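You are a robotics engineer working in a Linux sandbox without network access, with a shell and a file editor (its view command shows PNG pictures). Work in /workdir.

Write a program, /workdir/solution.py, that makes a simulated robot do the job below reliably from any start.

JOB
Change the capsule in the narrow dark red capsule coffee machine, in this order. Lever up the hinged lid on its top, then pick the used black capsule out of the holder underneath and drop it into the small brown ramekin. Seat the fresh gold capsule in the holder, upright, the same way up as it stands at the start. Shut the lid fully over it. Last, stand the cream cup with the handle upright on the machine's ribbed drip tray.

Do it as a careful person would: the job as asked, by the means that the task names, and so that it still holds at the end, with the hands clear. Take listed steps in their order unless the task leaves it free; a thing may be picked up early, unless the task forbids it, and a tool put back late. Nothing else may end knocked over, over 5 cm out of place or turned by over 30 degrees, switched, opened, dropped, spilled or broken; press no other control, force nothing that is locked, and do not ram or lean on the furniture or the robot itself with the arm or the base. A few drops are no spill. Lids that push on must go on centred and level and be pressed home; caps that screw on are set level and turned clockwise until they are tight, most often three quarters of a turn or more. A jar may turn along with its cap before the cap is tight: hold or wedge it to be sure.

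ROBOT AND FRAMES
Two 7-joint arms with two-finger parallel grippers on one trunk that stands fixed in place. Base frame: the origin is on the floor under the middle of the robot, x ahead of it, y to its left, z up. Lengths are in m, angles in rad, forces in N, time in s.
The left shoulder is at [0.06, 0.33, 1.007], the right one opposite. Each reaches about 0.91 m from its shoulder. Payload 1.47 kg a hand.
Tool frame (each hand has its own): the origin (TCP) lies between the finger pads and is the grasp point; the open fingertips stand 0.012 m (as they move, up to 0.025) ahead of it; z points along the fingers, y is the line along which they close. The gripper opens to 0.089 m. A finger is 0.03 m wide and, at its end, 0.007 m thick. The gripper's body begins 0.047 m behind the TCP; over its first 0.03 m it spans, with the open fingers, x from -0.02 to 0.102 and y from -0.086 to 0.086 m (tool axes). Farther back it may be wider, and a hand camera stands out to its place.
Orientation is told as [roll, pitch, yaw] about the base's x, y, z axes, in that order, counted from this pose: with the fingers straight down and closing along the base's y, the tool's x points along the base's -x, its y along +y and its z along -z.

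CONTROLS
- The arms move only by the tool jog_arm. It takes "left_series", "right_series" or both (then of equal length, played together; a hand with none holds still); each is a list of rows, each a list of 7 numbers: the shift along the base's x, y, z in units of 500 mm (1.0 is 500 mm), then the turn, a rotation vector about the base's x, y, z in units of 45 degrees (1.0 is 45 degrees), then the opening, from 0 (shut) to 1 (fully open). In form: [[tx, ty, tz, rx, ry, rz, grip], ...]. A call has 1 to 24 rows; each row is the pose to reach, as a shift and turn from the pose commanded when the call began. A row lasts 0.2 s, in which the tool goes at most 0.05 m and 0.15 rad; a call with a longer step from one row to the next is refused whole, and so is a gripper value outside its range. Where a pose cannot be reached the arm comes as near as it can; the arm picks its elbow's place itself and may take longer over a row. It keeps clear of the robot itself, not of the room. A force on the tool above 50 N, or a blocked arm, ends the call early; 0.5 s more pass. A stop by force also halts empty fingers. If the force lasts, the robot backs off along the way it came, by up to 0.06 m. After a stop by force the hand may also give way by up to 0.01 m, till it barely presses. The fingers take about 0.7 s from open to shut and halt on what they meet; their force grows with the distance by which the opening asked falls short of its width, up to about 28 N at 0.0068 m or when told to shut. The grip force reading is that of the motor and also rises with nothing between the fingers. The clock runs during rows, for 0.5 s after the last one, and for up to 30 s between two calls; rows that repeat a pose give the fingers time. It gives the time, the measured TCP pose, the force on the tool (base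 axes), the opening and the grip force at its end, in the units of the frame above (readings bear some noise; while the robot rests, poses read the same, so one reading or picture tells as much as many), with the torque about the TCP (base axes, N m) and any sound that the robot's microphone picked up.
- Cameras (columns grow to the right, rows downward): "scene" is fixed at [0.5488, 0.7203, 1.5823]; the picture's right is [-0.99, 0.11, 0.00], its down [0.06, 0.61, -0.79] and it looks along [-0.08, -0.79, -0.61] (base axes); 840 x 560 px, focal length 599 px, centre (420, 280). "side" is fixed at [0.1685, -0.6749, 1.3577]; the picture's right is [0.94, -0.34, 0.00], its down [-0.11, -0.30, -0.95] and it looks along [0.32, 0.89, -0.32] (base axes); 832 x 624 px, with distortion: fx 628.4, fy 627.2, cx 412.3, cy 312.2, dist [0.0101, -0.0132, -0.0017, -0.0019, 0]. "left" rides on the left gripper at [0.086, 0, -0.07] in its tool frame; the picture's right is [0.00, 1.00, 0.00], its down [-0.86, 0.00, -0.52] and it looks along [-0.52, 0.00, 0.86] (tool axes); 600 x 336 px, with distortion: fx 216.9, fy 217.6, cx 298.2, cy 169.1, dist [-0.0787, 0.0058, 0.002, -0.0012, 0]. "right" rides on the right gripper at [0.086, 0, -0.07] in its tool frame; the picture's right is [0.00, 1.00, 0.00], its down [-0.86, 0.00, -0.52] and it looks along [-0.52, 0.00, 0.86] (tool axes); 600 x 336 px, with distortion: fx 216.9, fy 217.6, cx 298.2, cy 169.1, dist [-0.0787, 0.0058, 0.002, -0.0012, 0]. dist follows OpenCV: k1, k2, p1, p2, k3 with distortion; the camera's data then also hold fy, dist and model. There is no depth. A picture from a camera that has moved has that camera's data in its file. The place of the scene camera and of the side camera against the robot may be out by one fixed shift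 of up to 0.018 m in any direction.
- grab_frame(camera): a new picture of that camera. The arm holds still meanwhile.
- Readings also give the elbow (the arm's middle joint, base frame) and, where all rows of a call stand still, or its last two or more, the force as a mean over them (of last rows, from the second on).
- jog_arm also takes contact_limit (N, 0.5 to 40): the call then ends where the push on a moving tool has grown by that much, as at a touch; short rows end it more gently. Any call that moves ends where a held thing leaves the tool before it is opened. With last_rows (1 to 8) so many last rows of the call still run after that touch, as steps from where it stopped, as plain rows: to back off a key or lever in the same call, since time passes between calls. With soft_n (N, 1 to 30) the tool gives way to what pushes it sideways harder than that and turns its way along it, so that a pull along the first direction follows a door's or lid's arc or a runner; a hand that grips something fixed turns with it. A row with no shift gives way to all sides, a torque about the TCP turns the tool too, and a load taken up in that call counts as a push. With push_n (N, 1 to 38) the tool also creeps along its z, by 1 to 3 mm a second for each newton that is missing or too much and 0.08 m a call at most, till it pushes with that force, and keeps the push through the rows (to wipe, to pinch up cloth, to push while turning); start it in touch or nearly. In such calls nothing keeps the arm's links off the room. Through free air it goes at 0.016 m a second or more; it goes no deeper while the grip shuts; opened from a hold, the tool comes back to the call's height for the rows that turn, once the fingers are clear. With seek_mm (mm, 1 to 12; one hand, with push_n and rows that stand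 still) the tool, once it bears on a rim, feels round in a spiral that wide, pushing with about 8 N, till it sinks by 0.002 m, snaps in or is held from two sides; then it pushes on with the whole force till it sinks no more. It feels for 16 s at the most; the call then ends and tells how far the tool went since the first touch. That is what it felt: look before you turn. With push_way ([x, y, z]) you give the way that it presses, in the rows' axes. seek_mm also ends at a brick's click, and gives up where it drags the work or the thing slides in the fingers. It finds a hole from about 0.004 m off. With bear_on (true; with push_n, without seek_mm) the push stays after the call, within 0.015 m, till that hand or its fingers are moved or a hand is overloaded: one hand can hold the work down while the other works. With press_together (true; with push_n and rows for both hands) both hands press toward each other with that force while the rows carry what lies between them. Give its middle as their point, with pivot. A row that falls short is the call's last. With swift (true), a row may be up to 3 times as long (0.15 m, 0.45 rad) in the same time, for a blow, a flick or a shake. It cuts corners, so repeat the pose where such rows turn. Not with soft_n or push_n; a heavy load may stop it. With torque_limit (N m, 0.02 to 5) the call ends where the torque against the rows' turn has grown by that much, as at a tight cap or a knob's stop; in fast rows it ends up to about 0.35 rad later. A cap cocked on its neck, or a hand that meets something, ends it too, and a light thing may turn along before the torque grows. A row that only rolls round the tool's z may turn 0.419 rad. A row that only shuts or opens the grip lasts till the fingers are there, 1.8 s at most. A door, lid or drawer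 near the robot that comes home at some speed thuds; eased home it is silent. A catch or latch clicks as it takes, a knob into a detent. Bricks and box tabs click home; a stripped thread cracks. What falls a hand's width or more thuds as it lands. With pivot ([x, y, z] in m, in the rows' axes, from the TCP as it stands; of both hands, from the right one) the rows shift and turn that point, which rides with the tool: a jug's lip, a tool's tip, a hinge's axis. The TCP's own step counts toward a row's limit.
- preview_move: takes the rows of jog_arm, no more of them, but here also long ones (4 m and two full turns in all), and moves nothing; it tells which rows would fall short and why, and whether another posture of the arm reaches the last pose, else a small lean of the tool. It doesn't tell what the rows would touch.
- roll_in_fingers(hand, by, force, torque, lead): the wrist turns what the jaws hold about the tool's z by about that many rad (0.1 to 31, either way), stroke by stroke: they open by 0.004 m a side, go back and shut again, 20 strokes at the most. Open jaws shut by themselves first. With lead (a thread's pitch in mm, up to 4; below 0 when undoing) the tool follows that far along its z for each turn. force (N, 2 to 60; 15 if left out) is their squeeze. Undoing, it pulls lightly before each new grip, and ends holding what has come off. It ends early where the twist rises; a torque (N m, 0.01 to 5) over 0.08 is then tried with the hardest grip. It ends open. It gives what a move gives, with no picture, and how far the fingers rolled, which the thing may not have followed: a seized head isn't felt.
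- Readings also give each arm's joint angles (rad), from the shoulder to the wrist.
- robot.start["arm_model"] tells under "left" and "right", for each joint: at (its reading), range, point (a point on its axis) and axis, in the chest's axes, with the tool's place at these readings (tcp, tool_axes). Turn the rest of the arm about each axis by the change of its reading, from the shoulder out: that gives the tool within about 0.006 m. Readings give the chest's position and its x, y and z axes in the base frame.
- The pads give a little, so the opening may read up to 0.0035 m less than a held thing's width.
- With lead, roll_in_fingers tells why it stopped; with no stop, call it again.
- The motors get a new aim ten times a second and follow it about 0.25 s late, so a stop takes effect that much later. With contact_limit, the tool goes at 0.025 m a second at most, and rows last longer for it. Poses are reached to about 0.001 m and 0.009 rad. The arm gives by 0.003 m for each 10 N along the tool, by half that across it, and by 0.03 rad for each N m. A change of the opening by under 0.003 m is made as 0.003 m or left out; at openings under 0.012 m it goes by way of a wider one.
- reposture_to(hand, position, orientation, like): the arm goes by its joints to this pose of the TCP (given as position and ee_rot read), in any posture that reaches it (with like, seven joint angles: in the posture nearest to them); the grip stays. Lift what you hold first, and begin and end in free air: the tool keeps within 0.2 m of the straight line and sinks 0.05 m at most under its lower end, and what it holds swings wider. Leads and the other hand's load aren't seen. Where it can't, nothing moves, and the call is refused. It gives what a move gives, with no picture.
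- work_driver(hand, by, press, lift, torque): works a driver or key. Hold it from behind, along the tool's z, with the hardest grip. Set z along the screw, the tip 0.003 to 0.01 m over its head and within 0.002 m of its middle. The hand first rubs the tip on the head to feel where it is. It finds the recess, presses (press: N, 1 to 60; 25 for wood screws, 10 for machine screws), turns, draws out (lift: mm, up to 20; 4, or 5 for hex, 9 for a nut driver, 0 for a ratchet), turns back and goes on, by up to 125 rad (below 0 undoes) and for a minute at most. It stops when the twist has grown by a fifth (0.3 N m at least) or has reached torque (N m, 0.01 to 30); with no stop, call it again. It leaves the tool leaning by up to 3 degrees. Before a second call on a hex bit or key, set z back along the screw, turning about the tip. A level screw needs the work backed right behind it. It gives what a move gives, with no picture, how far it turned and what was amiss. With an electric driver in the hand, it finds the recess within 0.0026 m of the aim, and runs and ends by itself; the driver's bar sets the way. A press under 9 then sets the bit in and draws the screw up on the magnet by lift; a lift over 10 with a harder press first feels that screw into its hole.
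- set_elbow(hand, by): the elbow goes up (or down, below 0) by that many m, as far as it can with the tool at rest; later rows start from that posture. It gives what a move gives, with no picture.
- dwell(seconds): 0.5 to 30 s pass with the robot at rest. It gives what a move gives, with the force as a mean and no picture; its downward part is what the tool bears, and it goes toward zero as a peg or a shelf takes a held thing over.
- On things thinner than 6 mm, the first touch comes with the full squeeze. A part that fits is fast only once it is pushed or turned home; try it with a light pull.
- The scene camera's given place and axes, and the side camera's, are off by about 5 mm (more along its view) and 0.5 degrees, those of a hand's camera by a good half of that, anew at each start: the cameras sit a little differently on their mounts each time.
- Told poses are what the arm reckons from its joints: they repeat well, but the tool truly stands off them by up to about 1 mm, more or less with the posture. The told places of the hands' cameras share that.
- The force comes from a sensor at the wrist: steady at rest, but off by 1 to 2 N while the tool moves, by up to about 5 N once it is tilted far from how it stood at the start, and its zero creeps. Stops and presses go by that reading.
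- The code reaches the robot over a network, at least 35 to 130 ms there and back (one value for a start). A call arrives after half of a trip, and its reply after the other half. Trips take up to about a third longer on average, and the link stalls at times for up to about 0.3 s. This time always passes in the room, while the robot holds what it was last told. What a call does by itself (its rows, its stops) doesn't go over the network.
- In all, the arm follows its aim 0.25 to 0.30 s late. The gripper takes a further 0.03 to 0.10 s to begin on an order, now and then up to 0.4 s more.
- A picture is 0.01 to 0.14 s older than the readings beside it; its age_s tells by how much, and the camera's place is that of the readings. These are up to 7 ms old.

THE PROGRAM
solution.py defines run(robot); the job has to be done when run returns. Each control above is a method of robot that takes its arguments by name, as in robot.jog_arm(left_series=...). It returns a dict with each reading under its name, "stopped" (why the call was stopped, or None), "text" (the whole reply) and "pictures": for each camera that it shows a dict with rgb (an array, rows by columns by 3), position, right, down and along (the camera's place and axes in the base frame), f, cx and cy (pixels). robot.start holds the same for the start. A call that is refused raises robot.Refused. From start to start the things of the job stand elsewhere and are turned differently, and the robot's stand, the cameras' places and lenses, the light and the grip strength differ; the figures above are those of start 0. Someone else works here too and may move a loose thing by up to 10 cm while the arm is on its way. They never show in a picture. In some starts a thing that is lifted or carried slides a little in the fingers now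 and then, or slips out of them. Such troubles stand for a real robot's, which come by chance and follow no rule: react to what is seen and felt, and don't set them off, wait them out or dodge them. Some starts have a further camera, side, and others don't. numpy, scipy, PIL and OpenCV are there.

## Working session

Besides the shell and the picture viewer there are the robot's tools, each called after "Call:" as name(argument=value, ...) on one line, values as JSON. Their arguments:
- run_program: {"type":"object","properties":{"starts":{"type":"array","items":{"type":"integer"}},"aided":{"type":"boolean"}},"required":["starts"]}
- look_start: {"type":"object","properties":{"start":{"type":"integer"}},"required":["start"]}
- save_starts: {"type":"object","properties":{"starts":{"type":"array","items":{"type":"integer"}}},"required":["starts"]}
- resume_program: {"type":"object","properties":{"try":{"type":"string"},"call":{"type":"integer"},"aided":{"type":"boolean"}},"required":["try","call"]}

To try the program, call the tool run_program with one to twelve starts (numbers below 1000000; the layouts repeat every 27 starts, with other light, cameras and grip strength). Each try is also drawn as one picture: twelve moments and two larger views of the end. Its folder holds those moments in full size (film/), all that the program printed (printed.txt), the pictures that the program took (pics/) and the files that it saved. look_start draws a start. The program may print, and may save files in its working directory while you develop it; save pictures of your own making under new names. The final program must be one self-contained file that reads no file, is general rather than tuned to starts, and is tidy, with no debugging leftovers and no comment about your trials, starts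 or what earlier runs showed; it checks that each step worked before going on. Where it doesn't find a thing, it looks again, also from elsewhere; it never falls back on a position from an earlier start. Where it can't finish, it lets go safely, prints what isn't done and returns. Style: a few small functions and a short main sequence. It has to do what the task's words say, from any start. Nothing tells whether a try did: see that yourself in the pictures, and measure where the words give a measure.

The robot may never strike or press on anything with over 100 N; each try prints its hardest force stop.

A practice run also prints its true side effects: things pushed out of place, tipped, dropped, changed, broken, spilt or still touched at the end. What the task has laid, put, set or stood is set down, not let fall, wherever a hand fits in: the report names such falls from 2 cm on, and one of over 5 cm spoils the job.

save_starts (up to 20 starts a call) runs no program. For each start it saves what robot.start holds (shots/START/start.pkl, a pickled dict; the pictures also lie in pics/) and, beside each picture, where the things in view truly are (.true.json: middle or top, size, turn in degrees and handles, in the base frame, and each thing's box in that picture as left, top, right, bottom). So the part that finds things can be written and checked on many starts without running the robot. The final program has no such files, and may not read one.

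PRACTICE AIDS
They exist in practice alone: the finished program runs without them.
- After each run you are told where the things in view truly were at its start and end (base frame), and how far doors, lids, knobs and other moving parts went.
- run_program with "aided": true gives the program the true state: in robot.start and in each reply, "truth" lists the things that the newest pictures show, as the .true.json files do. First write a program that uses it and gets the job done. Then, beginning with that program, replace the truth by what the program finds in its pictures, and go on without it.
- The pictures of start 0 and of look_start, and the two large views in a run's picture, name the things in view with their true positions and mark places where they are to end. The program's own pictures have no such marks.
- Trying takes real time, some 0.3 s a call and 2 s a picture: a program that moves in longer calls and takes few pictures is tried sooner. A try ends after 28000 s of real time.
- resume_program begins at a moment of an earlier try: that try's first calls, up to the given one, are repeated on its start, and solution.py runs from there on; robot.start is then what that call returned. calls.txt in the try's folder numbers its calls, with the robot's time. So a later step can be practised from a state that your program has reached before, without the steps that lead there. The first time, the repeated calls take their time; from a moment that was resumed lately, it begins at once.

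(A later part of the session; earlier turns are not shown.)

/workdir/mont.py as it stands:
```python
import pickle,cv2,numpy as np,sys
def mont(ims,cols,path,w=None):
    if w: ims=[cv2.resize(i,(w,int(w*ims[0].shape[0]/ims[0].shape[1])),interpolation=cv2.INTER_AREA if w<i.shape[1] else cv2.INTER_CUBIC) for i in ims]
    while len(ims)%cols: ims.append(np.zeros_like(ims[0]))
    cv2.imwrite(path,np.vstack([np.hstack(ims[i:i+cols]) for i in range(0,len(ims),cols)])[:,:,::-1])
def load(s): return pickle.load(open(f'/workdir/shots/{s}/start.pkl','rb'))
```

View /workdir/v/hold.png

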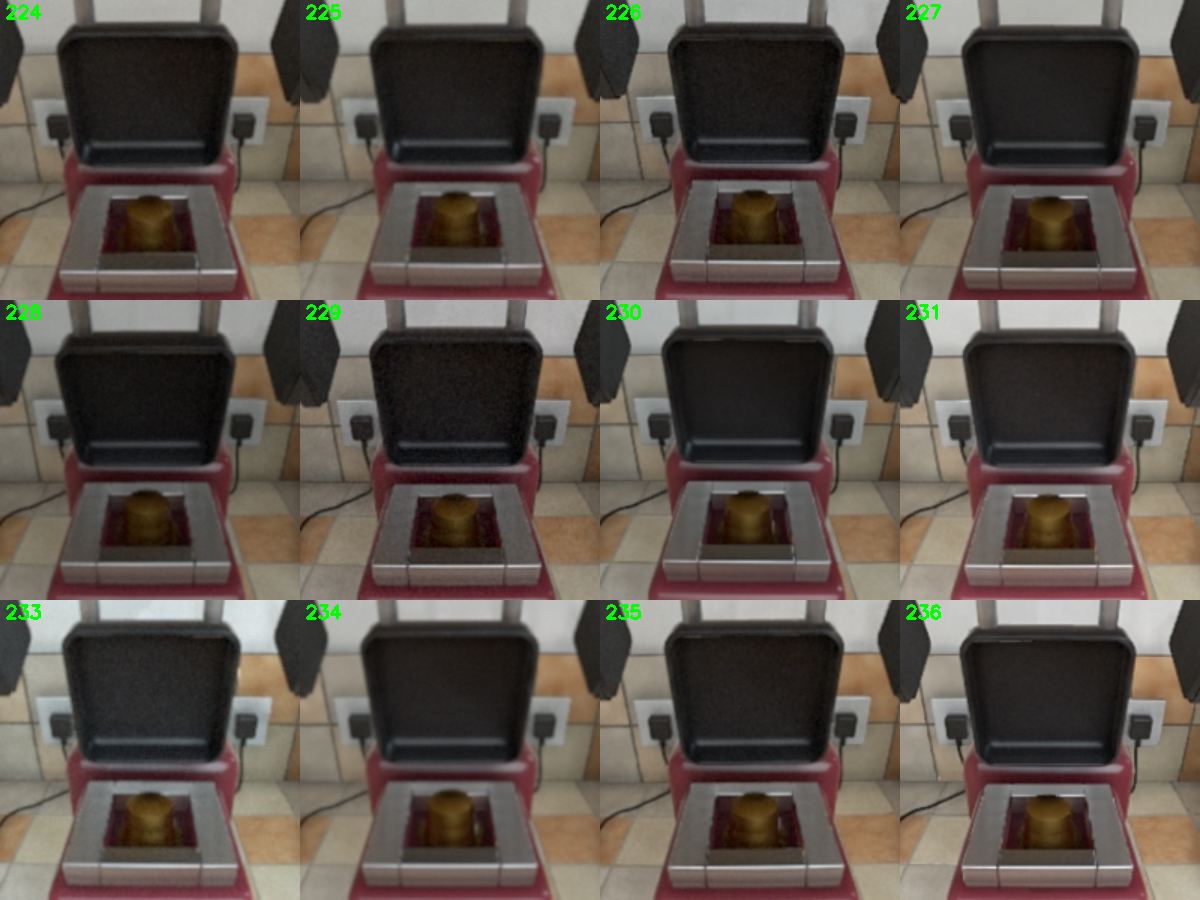

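View /workdir/v/front.png

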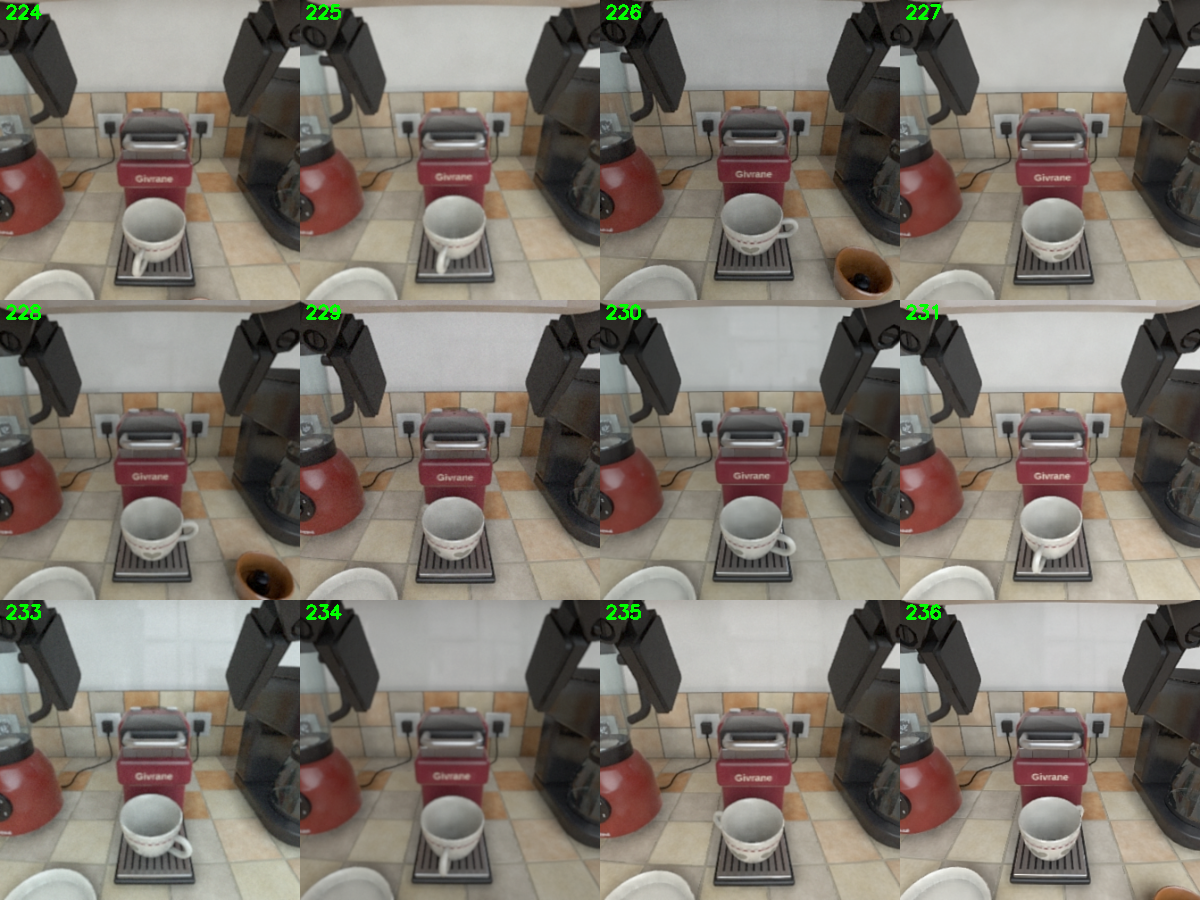

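Call:
run_program(starts=[223,237,238])

```text
start 223: the program ran to its end; ended at 315 s after 199 calls; force stops 1, the hardest at 50 N; side effects: none; picture: runs/029_start223/film.png
truly, at the start (base frame, m): capsule machine lid middle [0.673, 0.04, 1.097], turned to -0.0 degrees (shut 0.0, open 80.0); ramekin middle [0.57, -0.25, 0.881], turned -176.0 degrees; coffee capsule middle [0.51, 0.185, 0.877], turned 180.0 degrees; capsule holder top [0.685, 0.04, 1.065], turned -90.0 degrees; breakfast cup middle [0.443, -0.372, 0.898], turned 107.0 degrees; capsule machine drip tray top [0.672, 0.04, 0.88], turned -90.0 degrees
truly, at the end (base frame, m): capsule machine lid middle [0.673, 0.042, 1.097], turned to -0.0 degrees (shut 0.0, open 80.0); coffee capsule middle [0.58, -0.252, 0.877], turned 162.0 degrees; ramekin middle [0.57, -0.25, 0.881], turned -176.0 degrees; coffee capsule middle [0.685, 0.041, 1.078], turned 178.0 degrees; capsule holder top [0.685, 0.042, 1.065], turned -90.0 degrees; breakfast cup middle [0.648, 0.049, 0.918], turned 159.0 degrees; capsule machine drip tray top [0.672, 0.042, 0.88], turned -90.0 degrees; blender lid middle [0.77, 0.34, 1.222], turned -90.0 degrees
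truly, parts that move: capsule machine lid turns from 0 (shut) to 80 (open) degrees: -0 at the start, -0 to 80 on the way, -0 at the end; coffee machine switch turns from -7 (shut) to 7 (open) degrees: -7 at the start, -7 to -7 on the way, -7 at the end; kettle switch turns from 0 (shut) to 14 (open) degrees: 0 at the start, 0 to 0 on the way, 0 at the end; kettle lid turns from 0 (shut) to 82 (open) degrees: -0 at the start, -0 to -0 on the way, -0 at the end; coffee machine lid turns from 0 (shut) to 100 (open) degrees: -0 at the start, -0 to -0 on the way, -0 at the end; tea towel drawer slides from 0 (shut) to 328 (open) mm: -0 at the start, -0 to -0 on the way, -0 at the end; capsule machine power switch turns from 0 (shut) to 50 (open) degrees: 0 at the start, 0 to 0.1 on the way, 0.1 at the end; candle drawer slides from 0 (shut) to 328 (open) mm: 0 at the start, 0 to 0 on the way, 0 at the end
Done.

start 237: the program ran to its end; ended at 289 s after 190 calls; force stops 0; side effects: none; picture: runs/029_start237/film.png
truly, at the start (base frame, m): capsule machine lid middle [0.723, 0.09, 1.097], turned to -0.0 degrees (shut 0.0, open 80.0); ramekin middle [0.528, 0.018, 0.881], turned -81.0 degrees; coffee capsule middle [0.56, 0.235, 0.877], turned 180.0 degrees; capsule holder top [0.735, 0.09, 1.065], turned -90.0 degrees; breakfast cup middle [0.527, -0.323, 0.898], turned 156.0 degrees; capsule machine drip tray top [0.722, 0.09, 0.88], turned -90.0 degrees
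truly, at the end (base frame, m): capsule machine lid middle [0.723, 0.091, 1.097], turned to -0.0 degrees (shut 0.0, open 80.0); coffee capsule middle [0.534, 0.017, 0.877], turned 176.0 degrees; ramekin middle [0.528, 0.018, 0.881], turned -81.0 degrees; coffee capsule middle [0.734, 0.091, 1.078], turned 180.0 degrees; capsule holder top [0.736, 0.091, 1.065], turned -90.0 degrees; breakfast cup middle [0.695, 0.096, 0.918], turned 178.0 degrees; capsule machine drip tray top [0.723, 0.091, 0.88], turned -90.0 degrees
truly, parts that move: capsule machine lid turns from 0 (shut) to 80 (open) degrees: -0 at the start, -0 to 80 on the way, -0 at the end; coffee machine switch turns from -7 (shut) to 7 (open) degrees: -7 at the start, -7 to -7 on the way, -7 at the end; kettle lid turns from 0 (shut) to 82 (open) degrees: -0 at the start, -0 to -0 on the way, -0 at the end; kettle switch turns from 0 (shut) to 14 (open) degrees: 0 at the start, 0 to 0 on the way, 0 at the end; coffee machine lid turns from 0 (shut) to 100 (open) degrees: -0 at the start, -0 to -0 on the way, -0 at the end; tea towel drawer slides from 0 (shut) to 328 (open) mm: -0 at the start, -0 to -0 on the way, -0 at the end; capsule machine power switch turns from 0 (shut) to 50 (open) degrees: 0 at the start, 0 to 0.1 on the way, 0.1 at the end; long coffee button slides from 0 (shut) to 3 (open) mm: -0 at the start, -0 to -0 on the way, -0 at the end
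Done.

start 238: the program ran to its end; ended at 455 s after 294 calls; force stops 0; side effects: none; picture: runs/029_start238/film.png
truly, at the start (base frame, m): capsule machine lid middle [0.723, 0.04, 1.097], turned to -0.0 degrees (shut 0.0, open 80.0); ramekin middle [0.482, -0.204, 0.881], turned -46.0 degrees; coffee capsule middle [0.56, 0.185, 0.877], turned 180.0 degrees; capsule holder top [0.735, 0.04, 1.065], turned -90.0 degrees; breakfast cup middle [0.489, -0.4, 0.898], turned -74.0 degrees; capsule machine drip tray top [0.722, 0.04, 0.88], turned -90.0 degrees
truly, at the end (base frame, m): capsule machine lid middle [0.724, 0.041, 1.097], turned to -0.0 degrees (shut 0.0, open 80.0); coffee capsule middle [0.473, -0.205, 0.877], turned 175.0 degrees; ramekin middle [0.482, -0.204, 0.881], turned -46.0 degrees; coffee capsule middle [0.739, 0.042, 1.078], turned 149.0 degrees; capsule holder top [0.736, 0.041, 1.065], turned -90.0 degrees; breakfast cup middle [0.721, 0.035, 0.918], turned -53.0 degrees; capsule machine drip tray top [0.723, 0.041, 0.88], turned -90.0 degrees
truly, parts that move: capsule machine lid turns from 0 (shut) to 80 (open) degrees: -0 at the start, -0 to 80 on the way, -0 at the end; coffee machine switch turns from -7 (shut) to 7 (open) degrees: -7 at the start, -7 to -7 on the way, -7 at the end; kettle switch turns from 0 (shut) to 14 (open) degrees: 0 at the start, 0 to 0 on the way, 0 at the end; kettle lid turns from 0 (shut) to 82 (open) degrees: -0 at the start, -0 to -0 on the way, -0 at the end; coffee machine lid turns from 0 (shut) to 100 (open) degrees: -0 at the start, -0 to -0 on the way, -0 at the end; tea towel drawer slides from 0 (shut) to 328 (open) mm: -0 at the start, -0 to -0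 on the way, -0 at the end; capsule machine power switch turns from 0 (shut) to 50 (open) degrees: 0 at the start, 0 to 0.2 on the way, 0.2 at the end; candle drawer slides from 0 (shut) to 328 (open) mm: 0 at the start, 0 to 0 on the way, 0 at the end
open_lid: the left arm was stopped on its way (fell short)
seat_fresh_capsule: the left arm was stopped on its way (stopped in row 4 (left hand): the held thing left the tool; the commanded pose is now the measured one)
seat_fresh_capsule: the fresh capsule does not show between the fingers
Done.
```

```bash
cd /workdir && md5sum solution.py runs/027_start212/solution.py runs/028_start236/solution.py && grep -n "print(\|import \|# " solution.py | cut -c1-150 && grep -n -i "trial\|earlier run\|debug\|todo" solution.py
```

```text
f75185f85ba5b8fc2d06257a076e6155  solution.py
f75185f85ba5b8fc2d06257a076e6155  runs/027_start212/solution.py
f75185f85ba5b8fc2d06257a076e6155  runs/028_start236/solution.py
7:from contextlib import suppress
8:from functools import cache
9:from itertools import chain, islice, product
11:import cv2
12:import numpy as np
13:from scipy.optimize import least_squares
14:from scipy.spatial.distance import cdist
15:from scipy.spatial.transform import Rotation
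31:# ---------------------------------------------------------------- poses and arms
84:        self.load = None  # the middle of what the hand carries, in tool axes
181:# ---------------------------------------------------------------- the room and the way through it
201:# In the machine's frame: counter, tray, body, head, spout, the lid shut and open, and the strips
202:# along the wall on both sides, where other appliances stand.
298:# ---------------------------------------------------------------- pictures
407:# The camera's place and the outline of the open fingers, in tool axes.
426:# ---------------------------------------------------------------- what the things look like
428:# Bounds of colours, as a View has them; a sum of colours means either.
436:# In the machine's frame: points within its red parts, and its edges.
449:# From the hinge of the shut lid: the middle line of its bar, its other edges, and points within it.
455:# From their feet: the cup, its handle, and a capsule's flange and cone; a lying one has its flange toward x.
464:# A thing is looked at from its distance. Its score has to reach its level in a search, and its trace at a known place.
601:# ---------------------------------------------------------------- looking for things
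696:# ---------------------------------------------------------------- the lid
800:# ---------------------------------------------------------------- the capsules
803:LIFT, FRONT = .032, -.115  # a capsule passes this high over the holder's floor, and goes up and down at this u
1061:# ---------------------------------------------------------------- the cup
1168:# ---------------------------------------------------------------- the job
1193:            print(f'{step.__name__}: {trouble}')
1208:    print('Not done: ' + ', '.join(step.__name__.replace('_', ' ') for step in steps) if steps else 'Done.')
```

```bash
cd /workdir && export PYTHONPATH=$PYTHONPATH:. && ls runs/029_start238/pics/*.png | xargs -n1 basename | tr '\n' ' '; cat > /tmp/mm2.py <<'EOF'
import sys,glob,cv2,numpy as np
from mont import mont
ims=[]
for f in sorted(glob.glob('runs/029_start238/pics/*.png')):
    b=f.split('/')[-1]
    if 125<=int(b[:3])<=250 and 'left' in b: ims.append((f,'238 '+b))
ims+=[(sorted(glob.glob(f'runs/029_start{s}/pics/*left.png'))[-1],f'{s} last') for s in (238,223,237)]
out=[]
for f,t in ims:
    im=cv2.imread(f)[::-1,::-1,::-1]; im=(255*(im/255)**.8).astype(np.uint8).copy(); cv2.putText(im,t,(5,18),0,.7,(0,255,0),2); out.append(cv2.resize(im,(450,252)))
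mont(out,4,'v/a.png'); print(len(out))
EOF
python3 /tmp/mm2.py
```

```text
000_left.png 000_right.png 000_scene.png 000_side.png 007_left.png 008_right.png 009_scene.png 014_right.png 019_right.png 026_left.png 070_left.png 071_right.png 072_scene.png 076_left.png 106_left.png 112_left.png 113_right.png 114_scene.png 117_left.png 128_left.png 131_left.png 141_right.png 146_left.png 147_right.png 148_scene.png 150_left.png 157_left.png 161_left.png 166_left.png 178_left.png 179_right.png 180_scene.png 182_left.png 189_left.png 193_left.png 198_left.png 206_left.png 207_right.png 208_scene.png 216_left.png 223_left.png 227_left.png 233_left.png 240_left.png 250_left.png 254_left.png 255_right.png 256_scene.png 259_left.png 286_left.png 291_left.png 292_right.png 293_scene.png 296_left.png 303_right.png 307_right.png 311_right.png 327_left.png 24
```

View /workdir/v/a.png

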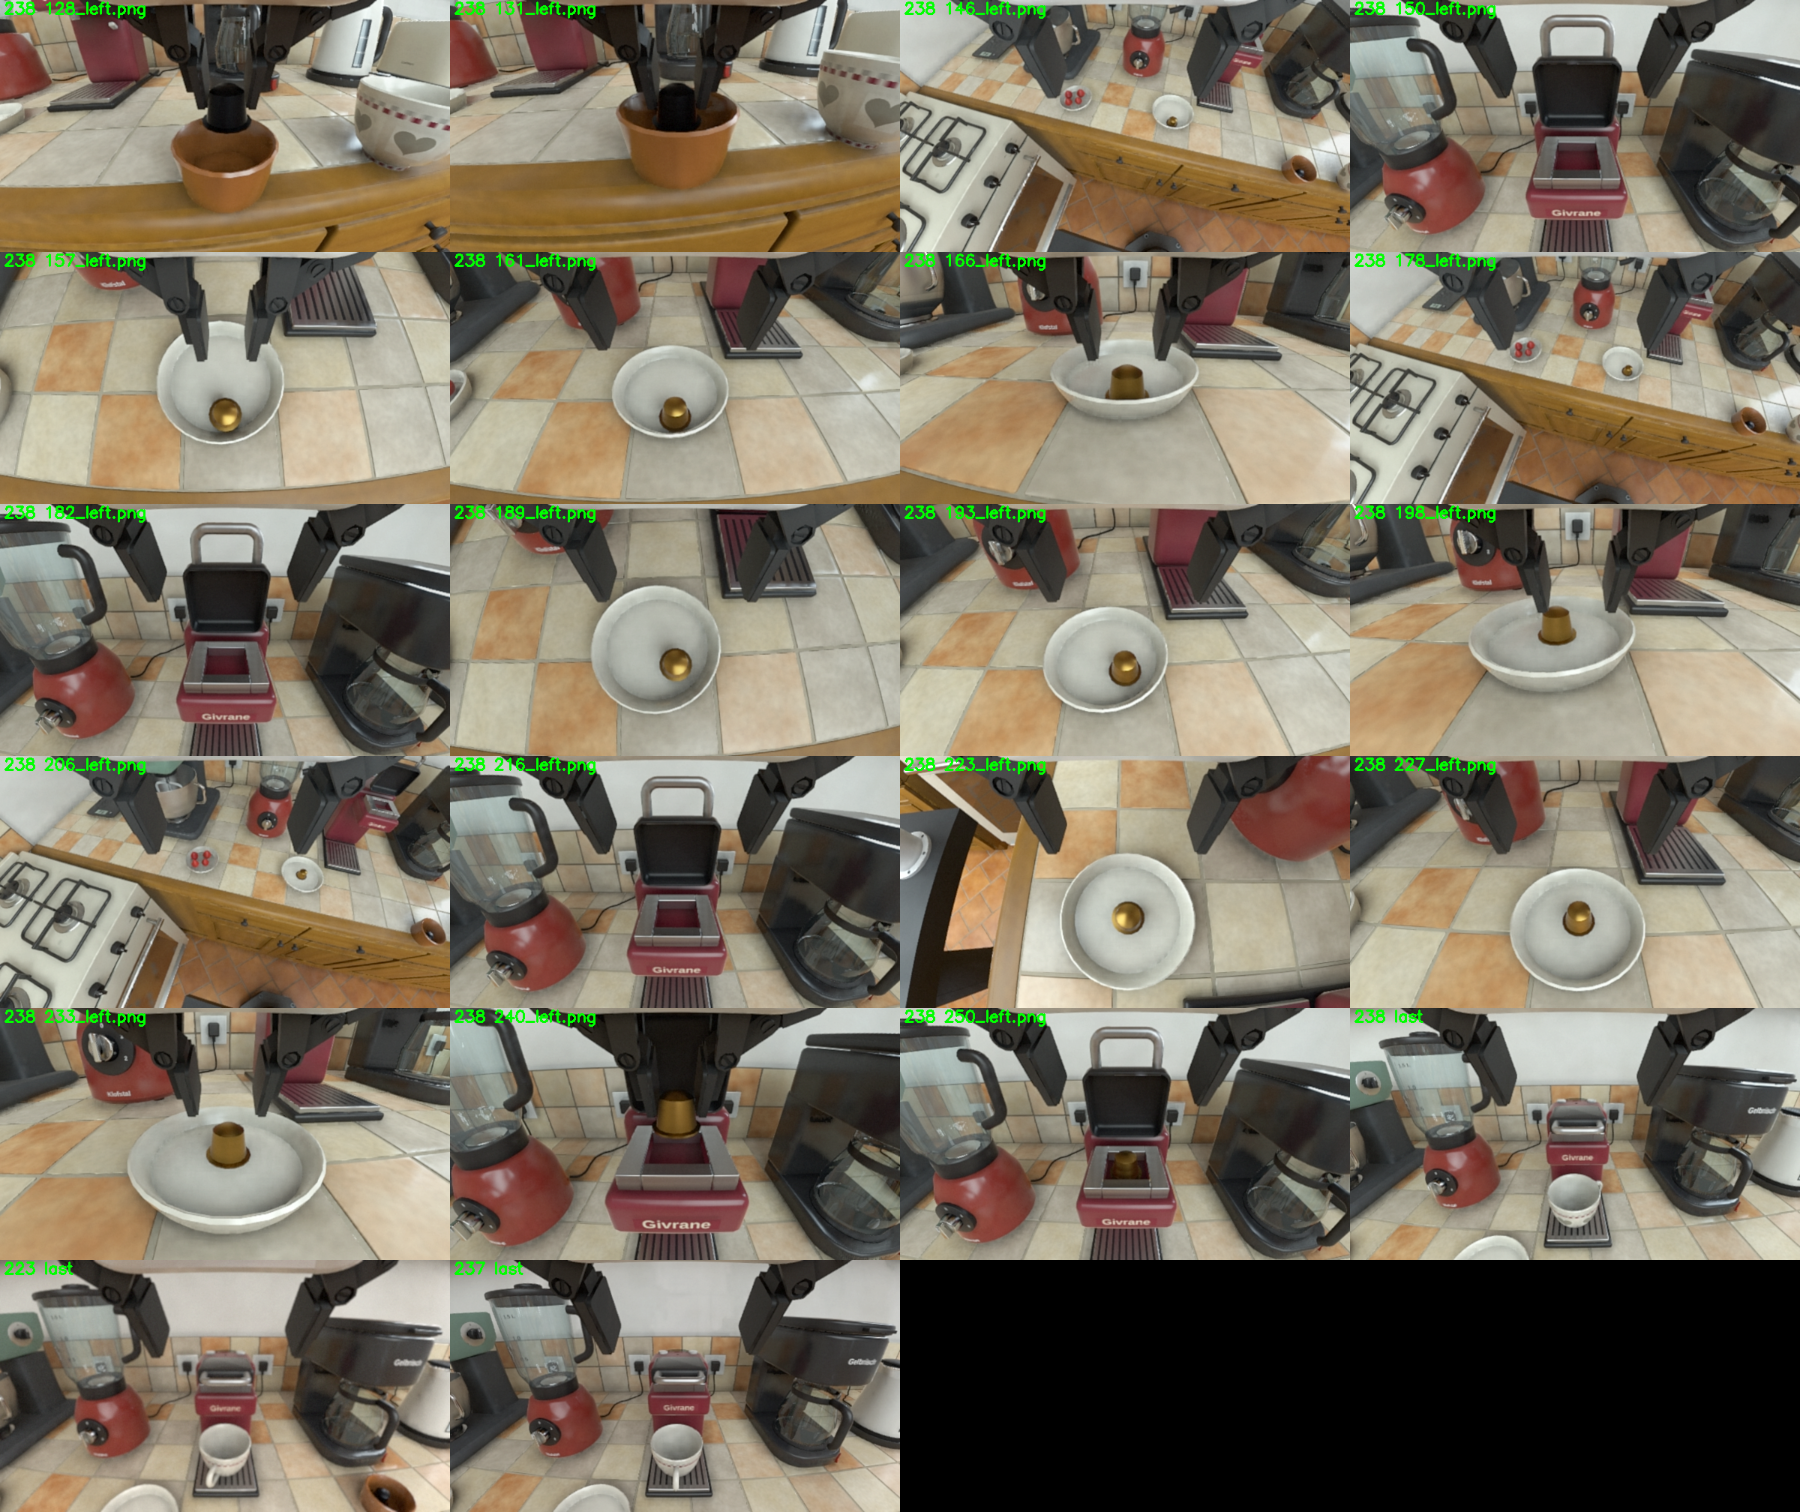

